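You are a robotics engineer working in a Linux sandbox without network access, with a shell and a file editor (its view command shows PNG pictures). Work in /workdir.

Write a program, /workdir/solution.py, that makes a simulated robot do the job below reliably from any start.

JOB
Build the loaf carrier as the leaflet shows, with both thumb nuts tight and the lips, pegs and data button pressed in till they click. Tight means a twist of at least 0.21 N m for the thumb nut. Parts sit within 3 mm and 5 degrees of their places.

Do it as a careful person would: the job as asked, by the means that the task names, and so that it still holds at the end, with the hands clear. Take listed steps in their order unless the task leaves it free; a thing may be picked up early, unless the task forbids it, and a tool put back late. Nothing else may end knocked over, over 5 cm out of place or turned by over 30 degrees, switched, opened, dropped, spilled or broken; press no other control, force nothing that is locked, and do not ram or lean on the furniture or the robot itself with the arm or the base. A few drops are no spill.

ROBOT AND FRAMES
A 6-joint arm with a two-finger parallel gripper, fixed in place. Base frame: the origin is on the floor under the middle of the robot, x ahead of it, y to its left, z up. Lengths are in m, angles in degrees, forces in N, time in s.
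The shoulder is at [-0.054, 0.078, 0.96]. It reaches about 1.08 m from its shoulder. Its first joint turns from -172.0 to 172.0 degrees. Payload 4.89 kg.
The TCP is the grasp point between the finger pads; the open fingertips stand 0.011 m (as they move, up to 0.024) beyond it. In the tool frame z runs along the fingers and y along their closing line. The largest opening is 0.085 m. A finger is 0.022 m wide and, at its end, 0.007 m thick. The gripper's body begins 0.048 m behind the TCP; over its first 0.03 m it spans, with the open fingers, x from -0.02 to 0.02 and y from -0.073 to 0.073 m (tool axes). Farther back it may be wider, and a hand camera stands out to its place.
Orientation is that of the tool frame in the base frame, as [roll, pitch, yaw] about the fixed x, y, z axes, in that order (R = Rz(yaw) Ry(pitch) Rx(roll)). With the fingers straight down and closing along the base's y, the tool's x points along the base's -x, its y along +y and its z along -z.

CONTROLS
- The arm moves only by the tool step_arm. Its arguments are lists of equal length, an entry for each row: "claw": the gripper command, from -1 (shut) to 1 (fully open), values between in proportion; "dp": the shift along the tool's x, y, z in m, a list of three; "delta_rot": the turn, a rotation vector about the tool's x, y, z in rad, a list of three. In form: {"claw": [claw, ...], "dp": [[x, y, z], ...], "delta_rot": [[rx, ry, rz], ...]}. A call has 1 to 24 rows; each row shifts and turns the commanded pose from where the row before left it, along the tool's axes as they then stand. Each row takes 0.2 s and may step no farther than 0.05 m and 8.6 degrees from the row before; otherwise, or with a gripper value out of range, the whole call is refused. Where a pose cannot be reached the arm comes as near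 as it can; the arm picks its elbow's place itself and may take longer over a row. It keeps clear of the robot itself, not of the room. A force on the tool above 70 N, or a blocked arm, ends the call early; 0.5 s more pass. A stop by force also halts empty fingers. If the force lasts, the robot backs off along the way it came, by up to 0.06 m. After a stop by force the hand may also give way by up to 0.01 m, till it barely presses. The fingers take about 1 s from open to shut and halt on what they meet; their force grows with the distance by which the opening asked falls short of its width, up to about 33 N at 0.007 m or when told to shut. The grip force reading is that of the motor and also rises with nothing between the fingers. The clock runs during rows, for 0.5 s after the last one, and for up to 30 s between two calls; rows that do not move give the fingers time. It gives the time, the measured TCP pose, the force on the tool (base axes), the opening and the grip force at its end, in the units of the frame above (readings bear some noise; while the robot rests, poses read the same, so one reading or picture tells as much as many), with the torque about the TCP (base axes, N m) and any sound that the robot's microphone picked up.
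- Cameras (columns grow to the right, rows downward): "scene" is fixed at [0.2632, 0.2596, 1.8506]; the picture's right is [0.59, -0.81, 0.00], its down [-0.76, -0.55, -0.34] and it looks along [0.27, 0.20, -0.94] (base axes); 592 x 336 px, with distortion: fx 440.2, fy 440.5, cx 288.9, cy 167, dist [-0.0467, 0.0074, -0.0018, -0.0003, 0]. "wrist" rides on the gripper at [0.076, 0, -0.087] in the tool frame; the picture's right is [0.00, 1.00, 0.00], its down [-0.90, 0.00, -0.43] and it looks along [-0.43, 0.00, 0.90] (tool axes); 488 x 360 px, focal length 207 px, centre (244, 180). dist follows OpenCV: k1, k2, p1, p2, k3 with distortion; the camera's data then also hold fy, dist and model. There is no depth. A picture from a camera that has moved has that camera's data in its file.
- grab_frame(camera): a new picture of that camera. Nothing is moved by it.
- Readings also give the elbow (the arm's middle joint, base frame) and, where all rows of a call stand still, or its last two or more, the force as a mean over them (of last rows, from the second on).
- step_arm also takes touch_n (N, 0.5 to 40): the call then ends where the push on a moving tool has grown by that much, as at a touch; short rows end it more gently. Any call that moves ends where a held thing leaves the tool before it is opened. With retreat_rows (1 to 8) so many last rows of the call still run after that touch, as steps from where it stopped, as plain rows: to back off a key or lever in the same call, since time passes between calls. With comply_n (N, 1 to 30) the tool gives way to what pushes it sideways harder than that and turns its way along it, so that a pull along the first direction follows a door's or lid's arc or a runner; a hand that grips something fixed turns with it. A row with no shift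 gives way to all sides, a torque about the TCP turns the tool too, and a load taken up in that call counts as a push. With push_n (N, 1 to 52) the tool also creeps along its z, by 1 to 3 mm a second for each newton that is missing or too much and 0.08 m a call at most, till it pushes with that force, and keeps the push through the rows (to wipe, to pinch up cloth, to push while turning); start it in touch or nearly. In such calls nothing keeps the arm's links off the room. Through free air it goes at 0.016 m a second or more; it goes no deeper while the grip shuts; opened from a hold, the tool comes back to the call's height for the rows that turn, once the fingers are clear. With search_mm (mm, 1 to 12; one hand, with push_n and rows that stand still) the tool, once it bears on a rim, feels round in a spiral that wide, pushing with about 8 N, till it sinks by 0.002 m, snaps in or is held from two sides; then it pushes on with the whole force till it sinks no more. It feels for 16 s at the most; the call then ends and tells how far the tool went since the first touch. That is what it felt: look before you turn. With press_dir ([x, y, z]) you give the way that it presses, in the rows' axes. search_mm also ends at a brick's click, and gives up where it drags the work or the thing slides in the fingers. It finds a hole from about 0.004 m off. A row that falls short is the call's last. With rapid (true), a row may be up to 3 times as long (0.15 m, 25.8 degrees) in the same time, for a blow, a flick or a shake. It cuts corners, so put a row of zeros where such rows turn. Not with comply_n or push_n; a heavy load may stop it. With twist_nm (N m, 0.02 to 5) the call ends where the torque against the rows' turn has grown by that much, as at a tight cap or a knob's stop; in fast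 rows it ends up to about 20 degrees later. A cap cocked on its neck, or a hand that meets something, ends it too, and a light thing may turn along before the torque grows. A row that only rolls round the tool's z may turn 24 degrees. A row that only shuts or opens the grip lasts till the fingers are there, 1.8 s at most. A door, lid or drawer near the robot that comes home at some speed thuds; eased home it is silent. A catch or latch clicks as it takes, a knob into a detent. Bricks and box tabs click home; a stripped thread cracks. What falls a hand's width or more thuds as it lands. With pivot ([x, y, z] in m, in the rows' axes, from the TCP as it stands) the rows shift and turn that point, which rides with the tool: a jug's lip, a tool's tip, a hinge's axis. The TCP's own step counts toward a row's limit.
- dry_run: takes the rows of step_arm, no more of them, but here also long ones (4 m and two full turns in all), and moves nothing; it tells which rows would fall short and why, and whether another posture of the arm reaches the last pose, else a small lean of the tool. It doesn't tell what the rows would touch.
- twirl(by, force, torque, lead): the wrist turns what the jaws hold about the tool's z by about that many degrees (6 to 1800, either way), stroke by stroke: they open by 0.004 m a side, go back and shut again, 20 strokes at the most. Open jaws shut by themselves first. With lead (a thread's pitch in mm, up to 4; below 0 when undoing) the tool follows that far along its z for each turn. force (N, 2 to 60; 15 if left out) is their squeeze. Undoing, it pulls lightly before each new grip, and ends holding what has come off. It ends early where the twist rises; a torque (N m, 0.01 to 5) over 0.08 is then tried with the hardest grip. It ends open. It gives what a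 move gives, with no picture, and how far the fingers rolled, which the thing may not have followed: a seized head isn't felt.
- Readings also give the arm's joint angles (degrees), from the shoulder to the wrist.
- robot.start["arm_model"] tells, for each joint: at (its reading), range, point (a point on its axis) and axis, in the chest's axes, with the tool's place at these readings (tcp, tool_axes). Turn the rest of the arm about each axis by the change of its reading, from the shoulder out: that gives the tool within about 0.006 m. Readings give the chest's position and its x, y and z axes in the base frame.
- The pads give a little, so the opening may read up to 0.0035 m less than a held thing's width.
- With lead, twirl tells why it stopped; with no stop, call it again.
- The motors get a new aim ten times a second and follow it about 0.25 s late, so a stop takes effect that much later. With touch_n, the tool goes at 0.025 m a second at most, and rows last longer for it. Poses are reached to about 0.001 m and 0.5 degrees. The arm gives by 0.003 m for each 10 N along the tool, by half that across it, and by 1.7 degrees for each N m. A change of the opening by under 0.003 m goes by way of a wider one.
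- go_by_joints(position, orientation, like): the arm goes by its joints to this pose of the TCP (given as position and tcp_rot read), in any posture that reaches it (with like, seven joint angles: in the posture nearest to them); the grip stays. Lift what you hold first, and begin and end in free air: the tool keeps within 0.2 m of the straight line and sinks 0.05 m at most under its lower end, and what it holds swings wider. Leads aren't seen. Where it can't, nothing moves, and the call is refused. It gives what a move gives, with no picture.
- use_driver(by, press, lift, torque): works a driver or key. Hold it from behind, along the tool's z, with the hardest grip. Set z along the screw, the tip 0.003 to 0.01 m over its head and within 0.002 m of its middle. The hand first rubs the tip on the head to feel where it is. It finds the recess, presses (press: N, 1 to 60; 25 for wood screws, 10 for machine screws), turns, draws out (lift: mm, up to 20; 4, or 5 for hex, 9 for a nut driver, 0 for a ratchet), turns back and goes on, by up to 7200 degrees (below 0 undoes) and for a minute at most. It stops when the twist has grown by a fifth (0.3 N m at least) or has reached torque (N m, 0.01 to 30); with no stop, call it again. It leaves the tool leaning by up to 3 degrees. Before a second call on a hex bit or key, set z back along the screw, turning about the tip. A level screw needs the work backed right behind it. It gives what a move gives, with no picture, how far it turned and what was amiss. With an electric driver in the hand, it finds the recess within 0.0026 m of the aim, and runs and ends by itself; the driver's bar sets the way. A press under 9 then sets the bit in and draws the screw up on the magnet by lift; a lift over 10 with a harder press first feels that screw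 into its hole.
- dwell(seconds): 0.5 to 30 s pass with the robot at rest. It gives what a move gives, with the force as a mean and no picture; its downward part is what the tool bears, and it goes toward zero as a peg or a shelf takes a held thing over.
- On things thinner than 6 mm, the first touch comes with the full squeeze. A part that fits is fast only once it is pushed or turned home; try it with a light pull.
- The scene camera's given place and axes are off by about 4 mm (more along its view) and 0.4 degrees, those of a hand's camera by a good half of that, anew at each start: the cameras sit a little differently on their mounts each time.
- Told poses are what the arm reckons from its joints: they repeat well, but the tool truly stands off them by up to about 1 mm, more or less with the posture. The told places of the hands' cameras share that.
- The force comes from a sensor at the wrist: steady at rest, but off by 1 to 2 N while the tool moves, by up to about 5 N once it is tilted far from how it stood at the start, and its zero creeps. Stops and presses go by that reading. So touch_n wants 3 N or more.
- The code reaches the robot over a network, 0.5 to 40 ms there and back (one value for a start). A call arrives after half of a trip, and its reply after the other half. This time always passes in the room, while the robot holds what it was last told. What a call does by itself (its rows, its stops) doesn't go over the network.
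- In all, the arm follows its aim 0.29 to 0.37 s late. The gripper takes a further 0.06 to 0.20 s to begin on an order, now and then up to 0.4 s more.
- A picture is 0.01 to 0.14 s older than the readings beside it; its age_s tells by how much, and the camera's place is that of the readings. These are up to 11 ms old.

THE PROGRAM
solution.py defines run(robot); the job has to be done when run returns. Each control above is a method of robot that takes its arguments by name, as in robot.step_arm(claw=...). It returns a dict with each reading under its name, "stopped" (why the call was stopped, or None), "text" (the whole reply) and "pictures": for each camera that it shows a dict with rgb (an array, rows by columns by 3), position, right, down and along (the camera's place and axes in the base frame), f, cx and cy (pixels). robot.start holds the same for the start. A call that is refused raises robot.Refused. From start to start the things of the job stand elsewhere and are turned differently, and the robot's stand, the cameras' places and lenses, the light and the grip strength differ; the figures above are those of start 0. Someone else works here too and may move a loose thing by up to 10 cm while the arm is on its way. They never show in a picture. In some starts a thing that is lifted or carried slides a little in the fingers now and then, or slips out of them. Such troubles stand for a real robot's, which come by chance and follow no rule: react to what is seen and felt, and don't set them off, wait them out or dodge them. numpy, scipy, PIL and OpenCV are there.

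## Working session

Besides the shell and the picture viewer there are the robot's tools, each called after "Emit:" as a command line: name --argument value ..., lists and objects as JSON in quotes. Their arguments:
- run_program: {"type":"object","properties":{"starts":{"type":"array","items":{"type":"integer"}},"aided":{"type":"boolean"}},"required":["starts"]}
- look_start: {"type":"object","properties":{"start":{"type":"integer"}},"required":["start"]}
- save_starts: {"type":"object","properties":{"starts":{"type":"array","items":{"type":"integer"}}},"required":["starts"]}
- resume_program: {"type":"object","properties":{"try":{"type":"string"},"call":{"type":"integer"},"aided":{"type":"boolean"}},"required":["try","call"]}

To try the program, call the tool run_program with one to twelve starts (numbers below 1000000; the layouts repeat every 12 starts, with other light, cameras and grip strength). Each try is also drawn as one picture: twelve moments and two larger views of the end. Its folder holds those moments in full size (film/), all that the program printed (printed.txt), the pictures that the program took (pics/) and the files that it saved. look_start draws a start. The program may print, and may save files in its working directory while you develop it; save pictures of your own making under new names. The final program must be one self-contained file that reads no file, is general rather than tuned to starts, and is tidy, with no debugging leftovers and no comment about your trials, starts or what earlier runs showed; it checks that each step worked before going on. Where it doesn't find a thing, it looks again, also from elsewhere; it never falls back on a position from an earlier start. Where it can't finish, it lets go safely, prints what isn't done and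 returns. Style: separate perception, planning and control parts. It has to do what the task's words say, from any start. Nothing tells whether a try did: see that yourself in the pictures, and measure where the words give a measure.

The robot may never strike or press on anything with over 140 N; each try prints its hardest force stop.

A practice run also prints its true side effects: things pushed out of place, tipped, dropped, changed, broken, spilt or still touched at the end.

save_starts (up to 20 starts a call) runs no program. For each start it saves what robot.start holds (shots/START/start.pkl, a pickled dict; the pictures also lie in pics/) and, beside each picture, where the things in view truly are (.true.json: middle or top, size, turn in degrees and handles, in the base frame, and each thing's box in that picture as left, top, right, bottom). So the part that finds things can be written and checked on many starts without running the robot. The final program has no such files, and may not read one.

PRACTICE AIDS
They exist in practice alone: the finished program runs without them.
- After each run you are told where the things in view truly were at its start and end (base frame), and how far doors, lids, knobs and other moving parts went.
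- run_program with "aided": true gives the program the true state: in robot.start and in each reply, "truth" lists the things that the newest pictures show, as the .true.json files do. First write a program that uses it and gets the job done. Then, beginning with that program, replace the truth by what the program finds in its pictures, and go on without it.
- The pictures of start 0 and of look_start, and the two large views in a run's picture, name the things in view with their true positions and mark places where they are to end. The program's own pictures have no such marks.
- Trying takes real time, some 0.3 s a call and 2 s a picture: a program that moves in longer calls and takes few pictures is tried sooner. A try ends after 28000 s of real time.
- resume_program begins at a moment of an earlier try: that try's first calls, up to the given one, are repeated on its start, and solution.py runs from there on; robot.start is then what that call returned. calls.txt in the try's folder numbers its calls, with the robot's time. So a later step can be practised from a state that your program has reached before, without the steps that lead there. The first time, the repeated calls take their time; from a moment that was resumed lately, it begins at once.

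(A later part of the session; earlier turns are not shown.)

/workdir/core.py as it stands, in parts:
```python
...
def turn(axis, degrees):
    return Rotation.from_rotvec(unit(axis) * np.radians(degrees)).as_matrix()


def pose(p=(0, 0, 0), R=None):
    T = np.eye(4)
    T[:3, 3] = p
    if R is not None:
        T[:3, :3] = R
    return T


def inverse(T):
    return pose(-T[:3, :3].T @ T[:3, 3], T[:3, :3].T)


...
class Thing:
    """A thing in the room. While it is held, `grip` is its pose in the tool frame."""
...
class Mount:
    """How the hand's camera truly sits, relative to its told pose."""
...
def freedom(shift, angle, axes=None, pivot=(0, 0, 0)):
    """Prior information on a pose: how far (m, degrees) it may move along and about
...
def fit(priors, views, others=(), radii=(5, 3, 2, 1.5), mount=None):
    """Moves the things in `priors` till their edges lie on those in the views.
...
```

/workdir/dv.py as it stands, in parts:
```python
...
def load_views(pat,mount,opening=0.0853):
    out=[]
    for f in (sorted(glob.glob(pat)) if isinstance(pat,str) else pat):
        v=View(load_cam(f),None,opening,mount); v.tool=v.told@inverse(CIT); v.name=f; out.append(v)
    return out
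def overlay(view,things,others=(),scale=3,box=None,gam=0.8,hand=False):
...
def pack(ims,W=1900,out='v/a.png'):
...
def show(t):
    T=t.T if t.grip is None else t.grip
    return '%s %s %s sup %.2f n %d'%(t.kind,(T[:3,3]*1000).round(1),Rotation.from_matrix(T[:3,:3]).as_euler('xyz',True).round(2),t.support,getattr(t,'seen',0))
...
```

Emit:
resume_program --try "008_start7" --call 330

```text
start 7: the program crashed; ended at 588 s after 55 calls; force stops 0; side effects: none; picture: runs/011_start7/film.png
truly, at the start (base frame, m): carrier floor middle [0.65, 0.375, 0.819], turned -90.0 degrees; end plate middle [0.66, 0.76, 0.802], turned -90.0 degrees; divider middle [0.49, 0.76, 0.787], turned -90.0 degrees; end plate middle [0.66, 0.68, 0.802], turned -90.0 degrees; divider middle [0.49, 0.68, 0.787], turned -90.0 degrees; fence rod middle [0.615, 0.088, 0.814], turned -90.0 degrees; fence rod middle [0.615, 0.03, 0.814], turned -90.0 degrees; fence rod middle [0.615, -0.028, 0.814], turned -90.0 degrees; fence rod middle [0.675, 0.088, 0.814], turned -90.0 degrees; fence rod middle [0.675, 0.03, 0.814], turned -90.0 degrees; fence rod middle [0.675, -0.028, 0.814], turned -90.0 degrees; top rail middle [0.455, 0.375, 0.756], turned -90.0 degrees; lip strip middle [0.532, 0.447, 0.748], turned 74.0 degrees; lip strip middle [0.406, 0.475, 0.748], turned 85.0 degrees; lip strip middle [0.529, -0.128, 0.748], turned 176.0 degrees; thumb nut middle [0.716, 0.06, 0.749], turned 133.0 degrees
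truly, at the end (base frame, m): carrier floor middle [0.649, 0.375, 0.819], turned -90.0 degrees; end plate middle [0.648, 0.18, 0.815], turned -90.0 degrees; divider middle [0.645, 0.311, 0.788], turned -90.0 degrees; end plate middle [0.65, 0.571, 0.815], turned -91.0 degrees; divider middle [0.646, 0.439, 0.788], turned -90.0 degrees; fence rod middle [0.615, -0.028, 0.814], turned -90.0 degrees; fence rod middle [0.675, 0.088, 0.814], turned -90.0 degrees; fence rod middle [0.675, 0.03, 0.814], turned -90.0 degrees; fence rod middle [0.675, -0.028, 0.814], turned -90.0 degrees; top rail middle [0.695, 0.375, 0.877], turned -90.0 degrees; lip strip middle [0.592, 0.375, 0.765], turned 90.0 degrees; lip strip middle [0.593, 0.503, 0.765], turned 90.0 degrees; lip strip middle [0.592, 0.247, 0.765], turned -90.0 degrees; thumb nut middle [0.716, 0.06, 0.749], turned 133.0 degrees; lifting peg middle [0.7, 0.317, 0.899], turned -37.0 degrees; thumb nut middle [0.657, 0.135, 0.749], turned 146.0 degrees
9] [-179.7, -1.4, -165.4] F [ 0.7 -0.7 -0.1] T [0.08, 0.1, -0.02] w31.6 g0.1
track 0.46 button [694.  381.7 879.8] [ 0.02  0.11 14.86] sup 0.41 n 49
track 0.60 peg [505.1 203.4 745.9] [0.   0.   8.84] sup 0.74 n 59
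at         t565.3 [504.8 203.7 772.9] [180.0, -0.1, -171.2] F [ 0.1 -0.6 -0.1] T [0.08, 0.05, 0.0] w36.4 g0.0
err [ 0.0003 -0.0003  0.0003]
shut       t566.8 [504.8 203.7 772.9] [180.0, -0.1, -171.2] F [ 0.2 -0.6  0. ] T [0.02, 0.05, -0.01] w20.0 g33.2
was peg [-0.4  0.  27. ] [-180.     0.1  180. ] sup 0.74 n 59
hand 0.57 peg [-0.9  0.1 28.1] [179.97   0.32 180.  ] sup 0.72 n 63
hand 0.57 peg [-1.4  0.1 29.1] [179.97  -0.19 180.  ] sup 0.66 n 127
track 0.54 rail [697.3 377.7 871.9] [   0.     -0.11 -179.34] sup 0.57 n 214
over       t578.0 [698.  316.1 929.8] [179.5, 1.0, -150.0] F [ 1.3 15.8 28.8] T [0.52, 0.0, 0.02] w20.0 g32.8
err [-0.0012 -0.0033 -0.0098]
probe 21.0 t579.1 [698.5 315.1 930. ] [179.5, 0.8, -150.1] F [-1.3 -0.3  2.5] T [0.02, 0.13, -0.01] w20.0 g32.4 stopped in row 3: the force on the tool changed by as much as was asked; the commanded pose now lies on the row's line, as far along as the tool got
probe 5.1  t582.2 [698.6 315.6 914.1] [179.6, 0.9, -150.1] F [ 0.5 -0.4  1.3] T [0.06, 0.04, 0.01] w20.0 g32.2 stopped in row 13: the force on the tool changed by as much as was asked; the commanded pose now lies on the row's line, as far along as the tool got
probe 4.9  t583.9 [698.7 315.6 913.9] [179.6, 1.1, -150.1] F [-2.6 -1.1 18.4] T [0.02, 0.1, 0.02] w20.0 g32.6
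probe 4.9  t584.8 [698.8 315.6 913.9] [179.6, 1.1, -150.1] F [-2.4 -1.2 18.4] T [0.04, 0.06, 0.02] w20.0 g32.9
opened     t586.7 [698.8 315.6 914. ] [179.6, 1.1, -150.1] F [ 0.3 -0.6  0.5] T [0.04, 0.07, -0.01] w28.4 g0.0
track 0.49 peg [702.7 318.6 879.9] [ 0.05  0.1  29.86] sup 0.68 n 64
resync (0.009210998699882515, 0.5099018891296176)
Traceback (most recent call last):
  File "solution.py", line 1402, in run
    t=s.of('nut')[0]; goal,seat=fetch(s,t,PLACES['nut'][1]); probe(s,seat,4); s.save('nut.pkl'); s.look()
                                ~~~~~^^^^^^^^^^^^^^^^^^^^^^
  File "solution.py", line 1353, in fetch
    pick,hold=P.transfer(t,[G()],ENTRY[t.kind],0 if t.kind=='nut' else 40)
    ^^^^^^^^^
TypeError: cannot unpack non-iterable NoneType object
```

```bash
cd /workdir; cut -c1-400 runs/011_start7/printed.txt | grep -v -e '^shut' -e '^was' -e '^opened' -e '^resync' -e '^at ' | sed 's/ g3[0-9.]*//; s/; the commanded pose now lies on the row.s line, as far along as the tool got//' | head -50; ls runs/011_start7/pics | grep png | tr '\n' ' '
```

```text
track 0.94 rail [453.9 374.6 751.4] [  0.02  -0.53 179.98] sup 0.92 n 182
err [-0.0003  0.0001 -0.0003]
hand 0.82 rail [ 1.2  0.1 19.4] [-179.96   -0.     90.15] sup 0.81 n 129
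hand 0.74 rail [ 1.2  0.1 19.4] [-179.96   -0.03   90.16] sup 0.75 n 254
track 0.87 floor [647.9 375.1 755.8] [-0.01  0.11 -0.14] sup 1.00 n 13
over       t518.6 [693.8 376.3 920.3] [179.8, 0.0, -90.2] F [ 0.3 -0.6 -3.4] T [0.08, 0.09, 0.01] w40.0
err [ 0.0005 -0.0001 -0.0002]
probe 24.4 t520.4 [694.1 376.5 915.5] [179.8, 0.0, -90.2] F [ 0.6 -0.7 -1.8] T [0.07, 0.07, -0.04] w40.0 stopped in row 6: the force on the tool changed by as much as was asked
probe 24.4 t522.0 [694.1 376.5 915.5] [179.7, 0.0, -90.2] F [ 0.7 -0.3 -2.1] T [0.02, 0.07, 0.0] w40.0 stopped in row 5: the force on the tool changed by as much as was asked
probe 24.4 t523.6 [694.1 376.5 915.5] [179.7, 0.0, -90.2] F [ 0.8 -0.4 -2.3] T [0.05, 0.07, -0.02] w40.0 stopped in row 5: the force on the tool changed by as much as was asked
probe 24.4 t525.5 [694.1 376.5 915.5] [179.7, 0.0, -90.2] F [ 0.9 -0.7 -1.6] T [0.1, 0.09, 0.0] w40.0 stopped in row 7: the force on the tool changed by as much as was asked
track 0.46 rail [690.4 373.3 871.8] [  0.    -0.11 179.37] sup 0.46 n 212
track 0.83 button [770.2 341.7 746. ] [  0.    -0.   150.75] sup 1.00 n 57
err [-0.0001 -0.0005  0.    ]
hand 0.74 button [ 0.2  0.1 28.2] [-179.98    0.69 -180.  ] sup 0.93 n 40
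hand 0.78 button [-0.6  0.1 29.3] [-179.95    1.16 -180.  ] sup 0.95 n 82
track 0.35 rail [693.7 377.6 871.8] [ -0.    -0.11 179.49] sup 0.38 n 310
over       t548.4 [694.6 377.7 925.2] [-179.7, -0.8, -164.9] F [ 1.2 -1.1 18.4] T [0.21, 0.06, -0.02] w23.9
err [-0.0008 -0.0002 -0.0051]
probe 16.5 t549.6 [694.7 377.7 925.6] [-179.8, -0.9, -164.9] F [ 0.  -0.6  2.1] T [0.13, 0.0, -0.01] w23.9 stopped in row 3: the force on the tool changed by as much as was asked
probe 16.5 t551.1 [694.3 377.5 925.6] [-179.8, -1.1, -164.9] F [ 0.5 -0.7  1.5] T [0.12, 0.05, -0.03] w23.9 stopped in row 5: the force on the tool changed by as much as was asked
probe 16.5 t553.2 [694.  377.4 925.6] [180.0, -1.1, -164.9] F [ 0.9 -0.7  1.8] T [0.09, 0.06, -0.01] w23.9 stopped in row 8: the force on the tool changed by as much as was asked
probe 14.0 t556.0 [694.3 377.7 923.1] [179.8, -1.4, -164.8] F [ 0.8 -0.6 -0.1] T [0.08, 0.11, -0.03] w23.9 stopped in row 11: the force on the tool changed by as much as was asked
track 0.46 button [694.  381.7 879.8] [ 0.02  0.11 14.86] sup 0.41 n 49
track 0.60 peg [505.1 203.4 745.9] [0.   0.   8.84] sup 0.74 n 59
err [ 0.0003 -0.0003  0.0003]
hand 0.57 peg [-0.9  0.1 28.1] [179.97   0.32 180.  ] sup 0.72 n 63
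hand 0.57 peg [-1.4  0.1 29.1] [179.97  -0.19 180.  ] sup 0.66 n 127
track 0.54 rail [697.3 377.7 871.9] [   0.     -0.11 -179.34] sup 0.57 n 214
over       t578.0 [698.  316.1 929.8] [179.5, 1.0, -150.0] F [ 1.3 15.8 28.8] T [0.52, 0.0, 0.02] w20.0
err [-0.0012 -0.0033 -0.0098]
probe 21.0 t579.1 [698.5 315.1 930. ] [179.5, 0.8, -150.1] F [-1.3 -0.3  2.5] T [0.02, 0.13, -0.01] w20.0 stopped in row 3: the force on the tool changed by as much as was asked
probe 5.1  t582.2 [698.6 315.6 914.1] [179.6, 0.9, -150.1] F [ 0.5 -0.4  1.3] T [0.06, 0.04, 0.01] w20.0 stopped in row 13: the force on the tool changed by as much as was asked
probe 4.9  t583.9 [698.7 315.6 913.9] [179.6, 1.1, -150.1] F [-2.6 -1.1 18.4] T [0.02, 0.1, 0.02] w20.0
probe 4.9  t584.8 [698.8 315.6 913.9] [179.6, 1.1, -150.1] F [-2.4 -1.2 18.4] T [0.04, 0.06, 0.02] w20.0
track 0.49 peg [702.7 318.6 879.9] [ 0.05  0.1  29.86] sup 0.68 n 64
Traceback (most recent call last):
  File "solution.py", line 1402, in run
    t=s.of('nut')[0]; goal,seat=fetch(s,t,PLACES['nut'][1]); probe(s,seat,4); s.save('nut.pkl'); s.look()
                                ~~~~~^^^^^^^^^^^^^^^^^^^^^^
  File "solution.py", line 1353, in fetch
    pick,hold=P.transfer(t,[G()],ENTRY[t.kind],0 if t.kind=='nut' else 40)
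    ^^^^^^^^^
TypeError: cannot unpack non-iterable NoneType object
376_wrist.png 378_wrist.png 382_wrist.png 384_wrist.png 387_wrist.png 395_wrist.png 397_wrist.png 401_wrist.png 404_wrist.png 407_wrist.png 415_wrist.png 417_wrist.png 421_wrist.png 423_wrist.png 426_wrist.png 434_wrist.png 
```

```bash
cd /workdir && cat > t4.py <<'E'
from dv import *
import pickle,time
W,err,aim,claw=pickle.load(open('runs/008_start7/ends.pkl','rb'))
m=Mount(); m.error=err
ims=[]
v=load_views('runs/011_start7/pics/378_wrist.png',m,0.056)[0]
t=Thing('rail',pose((.4539,.3746,.7514),turn(Y,0.5))); fit({t:freedom(0.003,1)},[v],radii=(2,1.5)); print(show(t))
ims.append(overlay(v,[t],scale=6,box=(200,0,290,250)))
v=load_views('runs/011_start7/pics/382_wrist.png',m,0.04)[0]
t=Thing('rail',v.tool@pose((0.0012,0.0001,0.0194),Rotation.from_euler('xyz',(180,0,90),degrees=True).as_matrix())); fit({t:freedom(0.003,1)},[v],radii=(2,1.5)); print(show(t),(inverse(v.tool)@t.T)[:3,3])
ims.append(overlay(v,[t],scale=6,box=(180,0,310,250)))
for n,k,z in ((404,'button',0.0285),(423,'peg',0.028)):
    v=load_views('runs/011_start7/pics/%d_wrist.png'%n,m,0.024 if k=='button' else 0.02)[0]
    t=Thing(k,v.tool@pose((0,0,z),turn(X,180))); fit({t:freedom(0.002,1)},[v],radii=(3,2,1.5)); print(show(t),(inverse(v.tool)@t.T)[:3,3])
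    ims.append(overlay(v,[t],scale=7,box=(205,185,283,285)))
pack(ims[:2]+[np.vstack(ims[2:])])
E
python t4.py
```

```text
rail [453.9 374.6 751.4] [-0.04  0.44 -0.02] sup 0.92 n 180
rail [453.4 373.4 768.6] [ -0.05  -0.49 179.99] sup 0.83 n 122 [0.00037961 0.00015212 0.01895409]
button [695.1 375.5 905.2] [  -0.37   -0.11 -164.84] sup 0.95 n 41 [-0.00141889  0.00010928  0.02908333]
peg [692.9 438.6 907.9] [  -0.06   -1.53 -149.87] sup 0.28 n 65 [ 0.00029268 -0.00016848  0.02713036]
```

View /workdir/v/a.png

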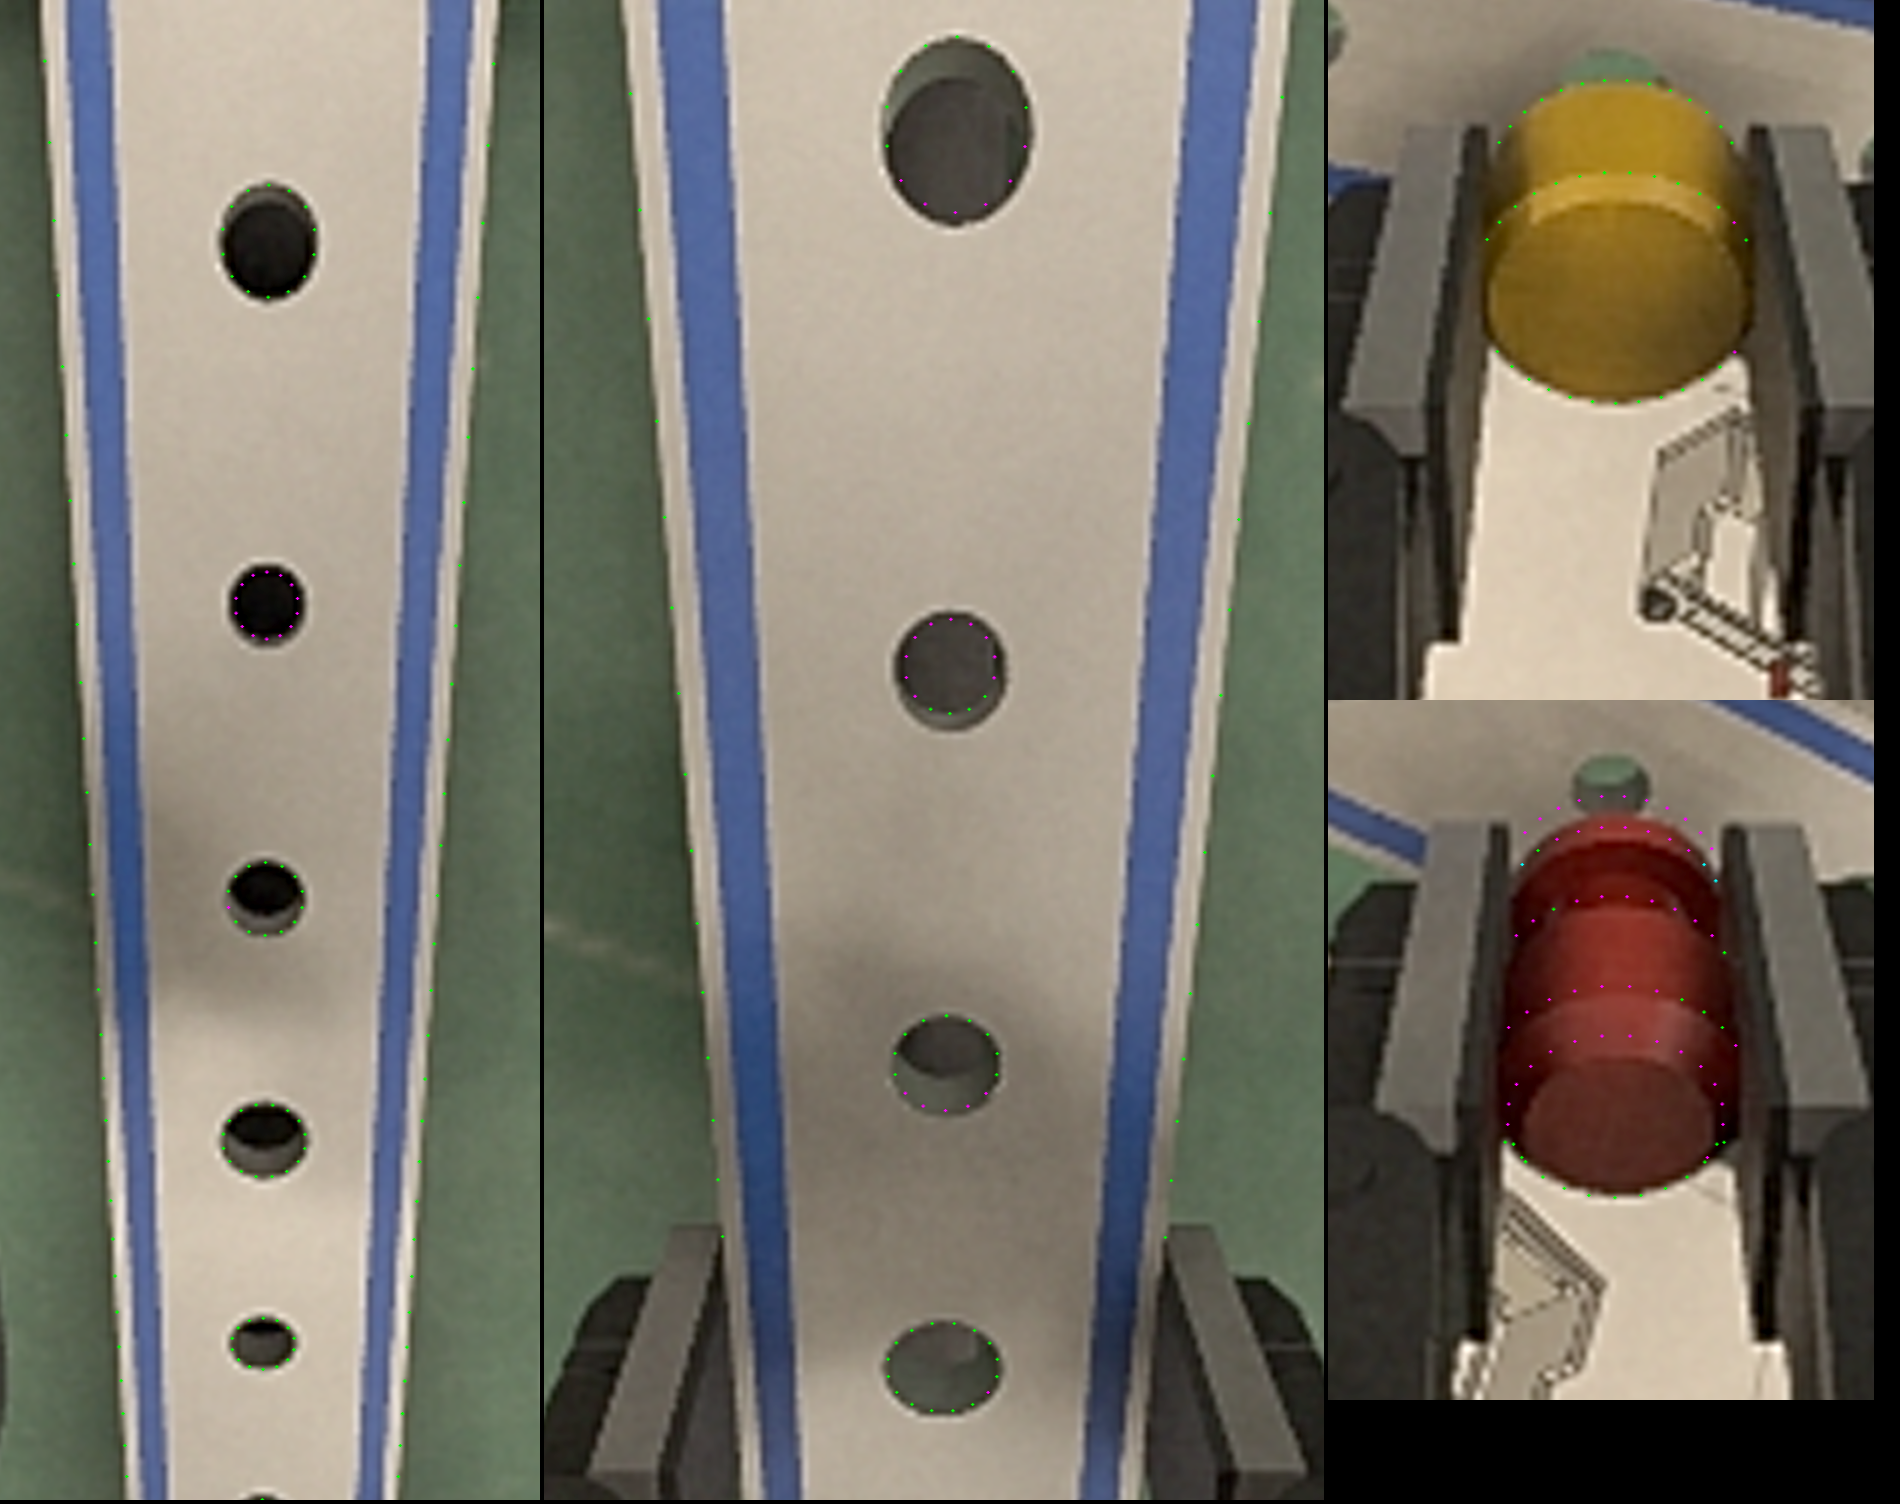

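```bash
cd /workdir && ls -la . src && wc -l src/*.py && cat build.sh
```

```text
.:
total 276
drwxr-xr-x  8 agent agent  4096 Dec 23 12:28 .
drwxr-xr-x 22 root  root   4096 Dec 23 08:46 ..
-rw-r--r--  1 agent agent  2795 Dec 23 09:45 ba.py
-rwxr-xr-x  1 agent agent   102 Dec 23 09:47 build.sh
-rw-r--r--  1 agent agent    88 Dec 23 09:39 build0.sh
-rw-r--r--  1 agent agent 52944 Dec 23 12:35 core.py
-rw-r--r--  1 agent agent  1565 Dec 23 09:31 dev.py
-rw-r--r--  1 agent agent  3326 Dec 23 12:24 dv.py
-rw-r--r--  1 agent agent  1221 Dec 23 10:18 e1.py
-rw-r--r--  1 agent agent   785 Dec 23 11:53 e2.py
-rw-r--r--  1 agent agent   640 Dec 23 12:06 e3.py
-rw-r--r--  1 agent agent  4055 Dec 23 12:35 e4.py
-rw-r--r--  1 agent agent  2637 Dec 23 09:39 exp.py
-rw-r--r--  1 agent agent  1687 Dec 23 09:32 kin.py
-rw-r--r--  1 agent agent  6467 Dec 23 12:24 lab.py
-rwxr-xr-x  1 agent agent   586 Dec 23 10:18 labbuild.sh
-rw-r--r--  1 agent agent  3341 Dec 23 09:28 lib0.py
-rw-r--r--  1 agent agent  1456 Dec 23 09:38 mosaic.py
-rw-r--r--  1 agent agent  1935 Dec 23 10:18 oracle.txt
drwxr-xr-x  2 agent agent  4096 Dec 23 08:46 pics
-rw-r--r--  1 agent agent  2604 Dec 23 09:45 rect.py
drwxr-xr-x 23 agent agent  4096 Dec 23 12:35 runs
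drwxr-xr-x 14 agent agent  4096 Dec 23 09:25 shots
-rw-r--r--  1 agent agent  2002 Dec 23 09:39 small.py
-rw-r--r--  1 agent agent 82564 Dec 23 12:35 solution.py
drwxr-xr-x  2 agent agent  4096 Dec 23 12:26 src
drwxr-xr-x  3 agent agent  4096 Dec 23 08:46 start0
-rw-r--r--  1 agent agent   687 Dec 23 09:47 t1.py
-rw-r--r--  1 agent agent   753 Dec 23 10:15 t2.py
-rw-r--r--  1 agent agent   770 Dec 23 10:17 t3.py
-rw-r--r--  1 agent agent  1067 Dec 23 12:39 t4.py
-rw-r--r--  1 agent agent  1022 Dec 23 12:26 t5.py
-rw-r--r--  1 agent agent   632 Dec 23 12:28 t6.py
drwxr-xr-x  2 agent agent  4096 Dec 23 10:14 v
-rw-r--r--  1 agent agent   176 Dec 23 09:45 x9.npy

src:
total 76
drwxr-xr-x 2 agent agent  4096 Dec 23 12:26 .
drwxr-xr-x 8 agent agent  4096 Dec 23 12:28 ..
-rw-r--r-- 1 agent agent   253 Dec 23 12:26 00_head.py
-rw-r--r-- 1 agent agent  9001 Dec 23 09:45 10_geometry.py
-rw-r--r-- 1 agent agent  8114 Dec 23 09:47 20_parts.py
-rw-r--r-- 1 agent agent 14125 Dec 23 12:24 30_fit.py
-rw-r--r-- 1 agent agent  9382 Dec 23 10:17 50_reach.py
-rw-r--r-- 1 agent agent  8344 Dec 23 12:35 60_grasps.py
-rw-r--r-- 1 agent agent  3725 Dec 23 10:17 70_arm.py
   12 src/00_head.py
  243 src/10_geometry.py
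  204 src/20_parts.py
  319 src/30_fit.py
  201 src/50_reach.py
  171 src/60_grasps.py
   96 src/70_arm.py
 1246 total
#!/bin/sh
cd /workdir
cat src/[0-8]*.py > core.py
cat src/[0-8]*.py ${1:-src/90_run.py} > solution.py
```

```bash
cd /workdir && cat src/00_head.py src/10_geometry.py src/20_parts.py
```

```text
"""Builds the loaf carrier."""

import itertools
from collections import namedtuple
from functools import lru_cache

import cv2
import numpy as np
from scipy import ndimage
from scipy.spatial import cKDTree
from scipy.spatial.transform import Rotation

# ======================================================================
# Geometry: frames and solids
# ======================================================================

X, Y, Z = np.eye(3)


def unit(v):
    v = np.asarray(v, float)
    return v / np.maximum(np.linalg.norm(v, axis=-1, keepdims=True), 1e-12)


def turn(axis, degrees):
    return Rotation.from_rotvec(unit(axis) * np.radians(degrees)).as_matrix()


def pose(p=(0, 0, 0), R=None):
    T = np.eye(4)
    T[:3, 3] = p
    if R is not None:
        T[:3, :3] = R
    return T


def inverse(T):
    return pose(-T[:3, :3].T @ T[:3, 3], T[:3, :3].T)


def apply(T, points):
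    return np.asarray(points, float) @ T[:3, :3].T + T[:3, 3]


def shifted(T, by):
    return pose(T[:3, 3] + by, T[:3, :3])


def turned(T, axis, degrees, about=None):
    """T turned about an axis through a point (its own origin by default)."""
    about = T[:3, 3] if about is None else np.asarray(about, float)
    R = turn(axis, degrees)
    return pose(about + R @ (T[:3, 3] - about), R @ T[:3, :3])


def angle_between(a, b):
    return float(np.degrees(np.arccos(np.clip(unit(a) @ unit(b), -1, 1))))


def rotation_between(a, b):
    """The smallest rotation that takes direction a to direction b."""
    axis = np.cross(unit(a), unit(b))
    if np.linalg.norm(axis) < 1e-9:
        axis = np.cross(a, X if abs(unit(a)[0]) < 0.9 else Y)
    return turn(axis, angle_between(a, b))


def gap(A, B):
    """Distance (m) and angle (degrees) between two poses."""
    angle = Rotation.from_matrix(A[:3, :3].T @ B[:3, :3]).magnitude()
    return float(np.linalg.norm(A[:3, 3] - B[:3, 3])), float(np.degrees(angle))


def blend(A, B, s):
    spin = Rotation.from_matrix(A[:3, :3].T @ B[:3, :3]).as_rotvec()
    return pose(A[:3, 3] + s * (B[:3, 3] - A[:3, 3]),
                A[:3, :3] @ Rotation.from_rotvec(s * spin).as_matrix())


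def heading(v):
    return float(np.degrees(np.arctan2(v[1], v[0])))


def wrap(degrees, period=360.0):
    return (degrees + period / 2) % period - period / 2


class Solids:
    """A set of boxes and upright cylinders, each in a frame of its own."""

    def __init__(self, frames=(), halves=(), rounds=()):
        self.frames = np.array(frames, float).reshape(-1, 4, 4)
        self.halves = np.array(halves, float).reshape(-1, 3)
        self.rounds = np.array(rounds, bool).reshape(-1)

    def __len__(self):
        return len(self.rounds)

    @staticmethod
    def join(sets):
        sets = list(sets) or [Solids()]
        return Solids(np.concatenate([s.frames for s in sets]),
                      np.concatenate([s.halves for s in sets]),
                      np.concatenate([s.rounds for s in sets]))

    def moved(self, T):
        return Solids(T @ self.frames, self.halves, self.rounds)

    def grown(self, by):
        return Solids(self.frames, np.maximum(self.halves + by, 1e-5), self.rounds)

    def subset(self, keep):
        return Solids(self.frames[keep], self.halves[keep], self.rounds[keep])

    def near(self, point, radius):
        return self.subset(self.distances([point])[:, 0] < radius)

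    def _local(self, points):
        offsets = np.asarray(points, float)[None] - self.frames[:, None, :3, 3]
        return offsets @ self.frames[:, :3, :3]

    def distances(self, points):
        """Signed distance from each solid (rows) to each point (columns)."""
        q = np.abs(self._local(points))
        d = q - self.halves[:, None]
        r = self.rounds
        d[r, :, 0] = np.hypot(q[r, :, 0], q[r, :, 1]) - self.halves[r, None, 0]
        d[r, :, 1] = -1.0
        outside = np.maximum(d, 0)
        return np.sqrt(np.einsum('spk,spk->sp', outside, outside)) + np.minimum(d.max(axis=2), 0)

    def distance(self, points):
        if not len(self):
            return np.full(len(points), 1.0)
        return self.distances(points).min(axis=0)

    def hide(self, eye, points):
        """Tells for each point whether a solid lies between it and the eye."""
        if not len(self) or not len(points):
            return np.zeros(len(points), bool)
        o = self._local([eye])
        d = self._local(points) - o
        d[np.abs(d) < 1e-12] = 1e-12
        h = self.halves[:, None]
        a, b = (-h - o) / d, (h - o) / d
        enter, leave = np.minimum(a, b), np.maximum(a, b)
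        r = self.rounds
        qa = (d[r, :, :2] ** 2).sum(axis=2)
        qb = (d[r, :, :2] * o[r, :, :2]).sum(axis=2)
        qc = (o[r, :, :2] ** 2).sum(axis=2) - h[r, :, 0] ** 2
        disc = qb ** 2 - qa * qc
        root = np.sqrt(np.maximum(disc, 0))
        enter[r, :, 0] = np.where(disc > 0, (-qb - root) / qa, 2.0)
        leave[r, :, 0] = (-qb + root) / qa
        enter, leave = enter.max(axis=2), leave.min(axis=2)
        return ((enter < leave) & (enter < 1) & (leave > 0)).any(axis=0)

    def skin(self, spacing):
        """Points spread over the surfaces."""
        out = []
        for T, h, is_round in zip(self.frames, self.halves, self.rounds):
            ticks = [np.linspace(-e, e, int(np.ceil(2 * e / spacing)) + 1) for e in h]
            grid = np.stack(np.meshgrid(*ticks, indexing='ij'), -1).reshape(-1, 3)
            grid = grid[(np.abs(np.abs(grid) - h) < 1e-9).any(axis=1)]
            if is_round:
                reach = np.abs(grid[:, :2]).max(axis=1, keepdims=True)
                grid[:, :2] = unit(grid[:, :2]) * reach
            out.append(apply(T, grid))
        return np.concatenate(out)


class Shape:
    """A rigid part: solids for contact and occlusion, edges for fitting it to pictures."""

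    SPACING = 0.003

    def __init__(self):
        self.solids = Solids()
        self.points = np.zeros((0, 3))
        self.tangents = np.zeros((0, 3))
        self.inward = np.zeros((0, 3))      # on a hole's rim: the way into the hole
        self.tubes = []

    def _edges(self, points, tangents, inward=0.0):
        self.points = np.vstack([self.points, points])
        self.tangents = np.vstack([self.tangents, np.broadcast_to(tangents, points.shape)])
        self.inward = np.vstack([self.inward, np.broadcast_to(inward, points.shape)])
        return self

    def solid(self, T, half, is_round=False):
        self.solids = Solids.join([self.solids, Solids([T], [half], [is_round])])
        return self

    def block(self, low, high):
        low, high = np.array(low, float), np.array(high, float)
        return self.solid(pose((low + high) / 2), np.abs(high - low) / 2)

    def line(self, a, b, spacing=None):
        a, b = np.array(a, float), np.array(b, float)
        n = max(2, int(round(np.linalg.norm(b - a) / (spacing or self.SPACING))))
        s = (np.arange(n) + 1.0) / (n + 1)
        return self._edges(a + s[:, None] * (b - a), unit(b - a))

    def loop(self, corners, spacing=None):
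        for a, b in zip(corners, np.roll(corners, -1, axis=0)):
            self.line(a, b, spacing)
        return self

    def prism(self, corners, depth, spacing=None):
        corners = np.array(corners, float)
        self.loop(corners, spacing).loop(corners + depth, spacing)
        for c in corners:
            self.line(c, c + depth, spacing)
        return self

    def box(self, low, high, spacing=None):
        (a, b, c), (d, e, f) = low, high
        self.prism([(a, b, c), (d, b, c), (d, e, c), (a, e, c)], (0, 0, f - c), spacing)
        return self.block(low, high)

    def circle(self, x, y, z, r, hole=False):
        n = int(np.clip(2 * np.pi * r / 0.002, 14, 40))
        a = (np.arange(n) + 0.5) * 2 * np.pi / n
        out = np.stack([np.cos(a), np.sin(a), 0 * a], 1)
        return self._edges((x, y, z) + r * out, np.cross(Z, out), -out if hole else 0.0)

    def hole(self, x, y, z, r):
        return self.circle(x, y, z, r, hole=True)

    def cylinder(self, x, y, z0, z1, r, rims=(True, True)):
        for z, shown in zip((z0, z1), rims):
            if shown:
                self.circle(x, y, z, r)
        self.tubes.append((x, y, z0, z1, r))
        return self.solid(pose((x, y, (z0 + z1) / 2)), (r, r, (z1 - z0) / 2), True)

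    def outline(self, eye):
        """Edge points, tangents and hole directions as seen from an eye in the part's frame."""
        points, tangents, inward = [self.points], [self.tangents], [self.inward]
        for x, y, z0, z1, r in self.tubes:
            away = eye[:2] - (x, y)
            far = np.linalg.norm(away)
            if far < 1.5 * r:
                continue
            n = max(2, int(round((z1 - z0) / self.SPACING)))
            heights = z0 + (z1 - z0) * (np.arange(n) + 1.0) / (n + 1)
            for side in (-1, 1):
                a = np.arctan2(away[1], away[0]) + side * np.arccos(r / far)
                points.append(np.stack([np.full(n, x + r * np.cos(a)),
                                        np.full(n, y + r * np.sin(a)), heights], 1))
                tangents.append(np.tile(Z, (n, 1)))
                inward.append(np.zeros((n, 3)))
        return np.vstack(points), np.vstack(tangents), np.vstack(inward)


# ======================================================================
# Parts: their shapes and their places on the carrier floor
# ======================================================================
# The floor's frame lies in the middle of its top face, x toward the fence, z up.

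BENCH_Z = 0.74
PLATE = 0.016                       # thickness of the floor and of the racks
FENCE_X, LIP_X, SLOT_X, DOWEL_X = 0.046, -0.057, -0.004, -0.044
END_Y, SLOT_Y, LIP_Y, PIN_Y = 0.196, 0.064, 0.128, 0.034
ROD_YS = (0.16, 0.096, 0.032, -0.032, -0.096, -0.16)
RAIL_Z, RAIL_TOP, TIE_TOP = 0.116, 0.124, 0.141
PIN_HEIGHT, DOWEL_HEIGHT, TIP_LENGTH = 0.011, 0.016, 0.011
NUT_BOSS, NUT_HEIGHT = 0.005, 0.019


def floor_shape():
    s = Shape().box((-0.066, -0.204, -PLATE), (0.066, 0.204, 0), 0.006)
    for y in ROD_YS:
        s.hole(FENCE_X, y, 0, 0.0042)
    for side in (-1, 1):
        s.loop([(SLOT_X + a * 0.0254, side * SLOT_Y + b * 0.0054, 0)
                for a, b in ((-1, -1), (1, -1), (1, 1), (-1, 1))])
        s.cylinder(FENCE_X, side * END_Y, 0, TIE_TOP, 0.004, rims=(False, True))
        s.cylinder(DOWEL_X, side * END_Y, 0, DOWEL_HEIGHT, 0.003, rims=(False, True))
        for y in (-LIP_Y, 0, LIP_Y):
            s.cylinder(LIP_X, y + side * PIN_Y, 0, PIN_HEIGHT, 0.0025, rims=(False, False))
    return s


def lip_shape():
    s = Shape().box((-0.007, -0.048, 0), (0.007, 0.048, 0.016))
    for y, z in itertools.product((-PIN_Y, PIN_Y), (0, 0.016)):
        s.hole(0, y, z, 0.0027)
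    return s


def divider_shape():
    half = [(0.025, -0.011), (0.025, 0), (0.04, 0), (0.04, 0.062), (0.028, 0.074)]
    corners = half + [(-x, z) for x, z in reversed(half)]
    s = Shape().prism([(x, -0.005, z) for x, z in corners], (0, 0.01, 0))
    s.block((-0.04, -0.005, 0), (0.04, 0.005, 0.062))
    s.block((-0.028, -0.005, -0.0), (0.028, 0.005, 0.074))
    s.block((-0.025, -0.005, -0.011), (0.025, 0.005, 0.001))
    for side in (-1, 1):
        s.solid(pose((side * 0.028, 0, 0.062), turn(Y, 45)), (0.00848, 0.005, 0.00848))
    return s


def end_plate_shape():
    corners = [(-0.066, 0), (0.066, 0), (0.066, 0.116), (-0.022, 0.116), (-0.022, 0.076),
               (-0.066, 0.076)]
    s = Shape().prism([(x, -0.008, z) for x, z in corners], (0, 0.016, 0))
    s.block((-0.066, -0.008, 0), (0.066, 0.008, 0.076))
    s.block((-0.022, -0.008, 0), (0.066, 0.008, 0.116))
    for z in (0, 0.116):
        s.hole(FENCE_X, 0, z, 0.0044)
    for z in (0, 0.076):
        s.hole(DOWEL_X, 0, z, 0.0034)
    return s


def rod_shape():
    s = Shape().cylinder(0, 0, 0, RAIL_Z, 0.006)
    s.cylinder(0, 0, RAIL_Z - 0.001, RAIL_Z + 0.006, 0.004, rims=(False, False))
    s.cylinder(0, 0, -0.006, 0.001, 0.004, rims=(False, False))
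    for z in (-TIP_LENGTH, RAIL_Z + TIP_LENGTH):
        s.circle(0, 0, z, 0.0022)
    return s.solid(pose((0, 0, RAIL_Z / 2)), (0.0022, 0.0022, RAIL_Z / 2 + TIP_LENGTH), True)


def rail_shape():
    s = Shape().box((-0.02, -0.204, 0), (0.02, 0.204, 0.008), 0.006)
    holes = [(y, 0.0044) for y in ROD_YS + (-END_Y, END_Y)]
    for y, r in holes + [(-SLOT_Y, 0.0033), (SLOT_Y, 0.0033), (0, 0.0053)]:
        s.hole(0, y, 0.008, r)
    return s


def nut_shape():
    s = Shape().cylinder(0, 0, NUT_BOSS, NUT_HEIGHT, 0.016)
    s.cylinder(0, 0, 0, NUT_BOSS + 0.001, 0.009, rims=(True, False))
    return s.hole(0, 0, NUT_HEIGHT, 0.0042).hole(0, 0, 0, 0.004)


def peg_shape():
    s = Shape().cylinder(0, 0, -0.007, 0.001, 0.003, rims=(True, False))
    s.cylinder(0, 0, 0, 0.005, 0.01).cylinder(0, 0, 0.004, 0.016, 0.0065, rims=(False, False))
    s.cylinder(0, 0, 0.015, 0.026, 0.01).circle(0, 0, 0.029, 0.008)
    return s.solid(pose((0, 0, 0.027)), (0.008, 0.008, 0.002), True)


def button_shape():
    s = Shape().cylinder(0, 0, -0.007, 0.001, 0.005, rims=(True, False))
    return s.cylinder(0, 0, 0, 0.015, 0.012)


def plate_rack_shape():
    return Shape().box((-0.152, -0.076, -PLATE), (0.152, 0.076, 0), 0.006)


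PARKING_HOLES = {'peg': ((-0.034, -0.058), (-0.034, 0.058)), 'button': ((-0.034, 0),)}


def rod_rack_shape():
    s = Shape().box((-0.13, -0.082, -PLATE), (0.13, 0.082, 0), 0.006)
    for kind, r in (('peg', 0.0045), ('button', 0.006)):
        for x, y in PARKING_HOLES[kind]:
            s.hole(x, y, 0, r)
    return s


def rest_shape():
    s = Shape().block((-0.006, -0.125, -0.012), (0.006, 0.125, -0.004))
    for y in (-0.12, 0.12):
        s.box((-0.034, y - 0.006, -0.012), (0.034, y + 0.006, 0))
    return s


def leaflet_shape():
    """The leaflet leans back on a stand; the frame lies in the middle of its lower edge."""
    lean = turn(Y, 30)
    s = Shape().loop([lean @ (0, y, z) for y, z in
                      ((-0.21, 0), (0.21, 0), (0.21, 0.297), (-0.21, 0.297))], 0.01)
    s.solid(pose(lean @ (0.003, 0, 0.1485), lean), (0.003, 0.21, 0.1485))
    return s.block((0.008, -0.21, 0), (0.16, 0.21, 0.005))


SHAPES = {'floor': floor_shape(), 'lip': lip_shape(), 'divider': divider_shape(),
          'end plate': end_plate_shape(), 'rod': rod_shape(), 'rail': rail_shape(),
          'nut': nut_shape(), 'peg': peg_shape(), 'button': button_shape(),
          'plate rack': plate_rack_shape(), 'rod rack': rod_rack_shape(),
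          'rest': rest_shape(), 'leaflet': leaflet_shape()}

PLACES = {'lip': [(LIP_X, y, 0) for y in (LIP_Y, 0, -LIP_Y)],
          'divider': [(SLOT_X, y, 0) for y in (SLOT_Y, -SLOT_Y)],
          'end plate': [(0, y, 0) for y in (END_Y, -END_Y)],
          'rod': [(FENCE_X, y, 0) for y in ROD_YS],
          'rail': [(FENCE_X, 0, RAIL_Z)],
          'nut': [(FENCE_X, y, RAIL_TOP) for y in (END_Y, -END_Y)],
          'button': [(FENCE_X, 0, RAIL_TOP)],
          'peg': [(FENCE_X, y, RAIL_TOP) for y in (SLOT_Y, -SLOT_Y)]}


# ---- the hand, in the tool frame --------------------------------------

FULL_OPENING = 0.085


def fingertip_z(opening):
    """How far the fingertips stand beyond the TCP; the linkage swings them on an arc."""
    return 0.011 + np.sqrt(0.0575 ** 2 - (opening / 2 - 0.0057) ** 2) - 0.044


def _bar(shape, a, b, half_x, half_thickness):
    """A flat link between two (y, z) points."""
    a, b = np.array((0, *a)), np.array((0, *b))
    along = unit(b - a)
    shape.solid(pose((a + b) / 2, np.stack([X, np.cross(along, X), along], 1)),
                (half_x, half_thickness, np.linalg.norm(b - a) / 2))


@lru_cache(maxsize=64)
def finger_solids(opening):
    s, tip, y = Shape(), fingertip_z(opening), opening / 2
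    shut = 1 - opening / FULL_OPENING
    crank = (0.063 - 0.005 * shut ** 2, -0.088 + 0.024 * shut)
    for k in (-1, 1):
        s.block((-0.011, k * y, tip - 0.0375), (0.011, k * (y + 0.0075), tip))
        s.block((-0.008, k * (y + 0.004), tip - 0.045), (0.008, k * (y + 0.0135), tip - 0.007))
        s.block((-0.014, k * (y + 0.002), tip - 0.055), (0.014, k * (y + 0.031), tip - 0.04))
        _bar(s, (k * 0.013, -0.077), (k * (y + 0.008), tip - 0.044), 0.02, 0.007)
        _bar(s, (k * crank[0], crank[1] - 0.004), (k * (y + 0.025), tip - 0.045), 0.014, 0.007)
        _bar(s, (k * 0.03, -0.083), (k * crank[0], crank[1]), 0.014, 0.008)
    return s.solids


def palm_solids():
    s = Shape().solid(pose((0, 0, -0.125)), (0.038, 0.038, 0.03), True)
    s.block((-0.031, -0.042, -0.1), (0.031, 0.042, -0.07))
    s.block((-0.02, -0.028, -0.075), (0.02, 0.028, -0.047))
    return s.solids


def camera_solids():
    R = turn(Y, -25.5)
    s = Shape().solid(pose((0.0825, 0, -0.1), R), (0.015, 0.022, 0.015))
    return s.solid(pose((0.058, 0, -0.114), R), (0.025, 0.012, 0.005)).solids


PALM, CAMERA_BODY = palm_solids(), camera_solids()


def pads_shape(opening):
    """The edges of the finger pads that the hand's camera sees sharply."""
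    s, tip = Shape(), fingertip_z(opening)
    for k in (-1, 1):
        y, outer = k * opening / 2, k * (opening / 2 + 0.0066)
        s.line((0.011, y, tip), (-0.011, y, tip), 0.0015)
        s.line((0.011, y, tip), (0.011, outer, tip), 0.001)
        s.line((-0.011, y, tip), (-0.011, y, tip - 0.03), 0.0015)
        s.line((0.011, outer, tip), (0.011, outer, tip - 0.007), 0.001)
    return s
```

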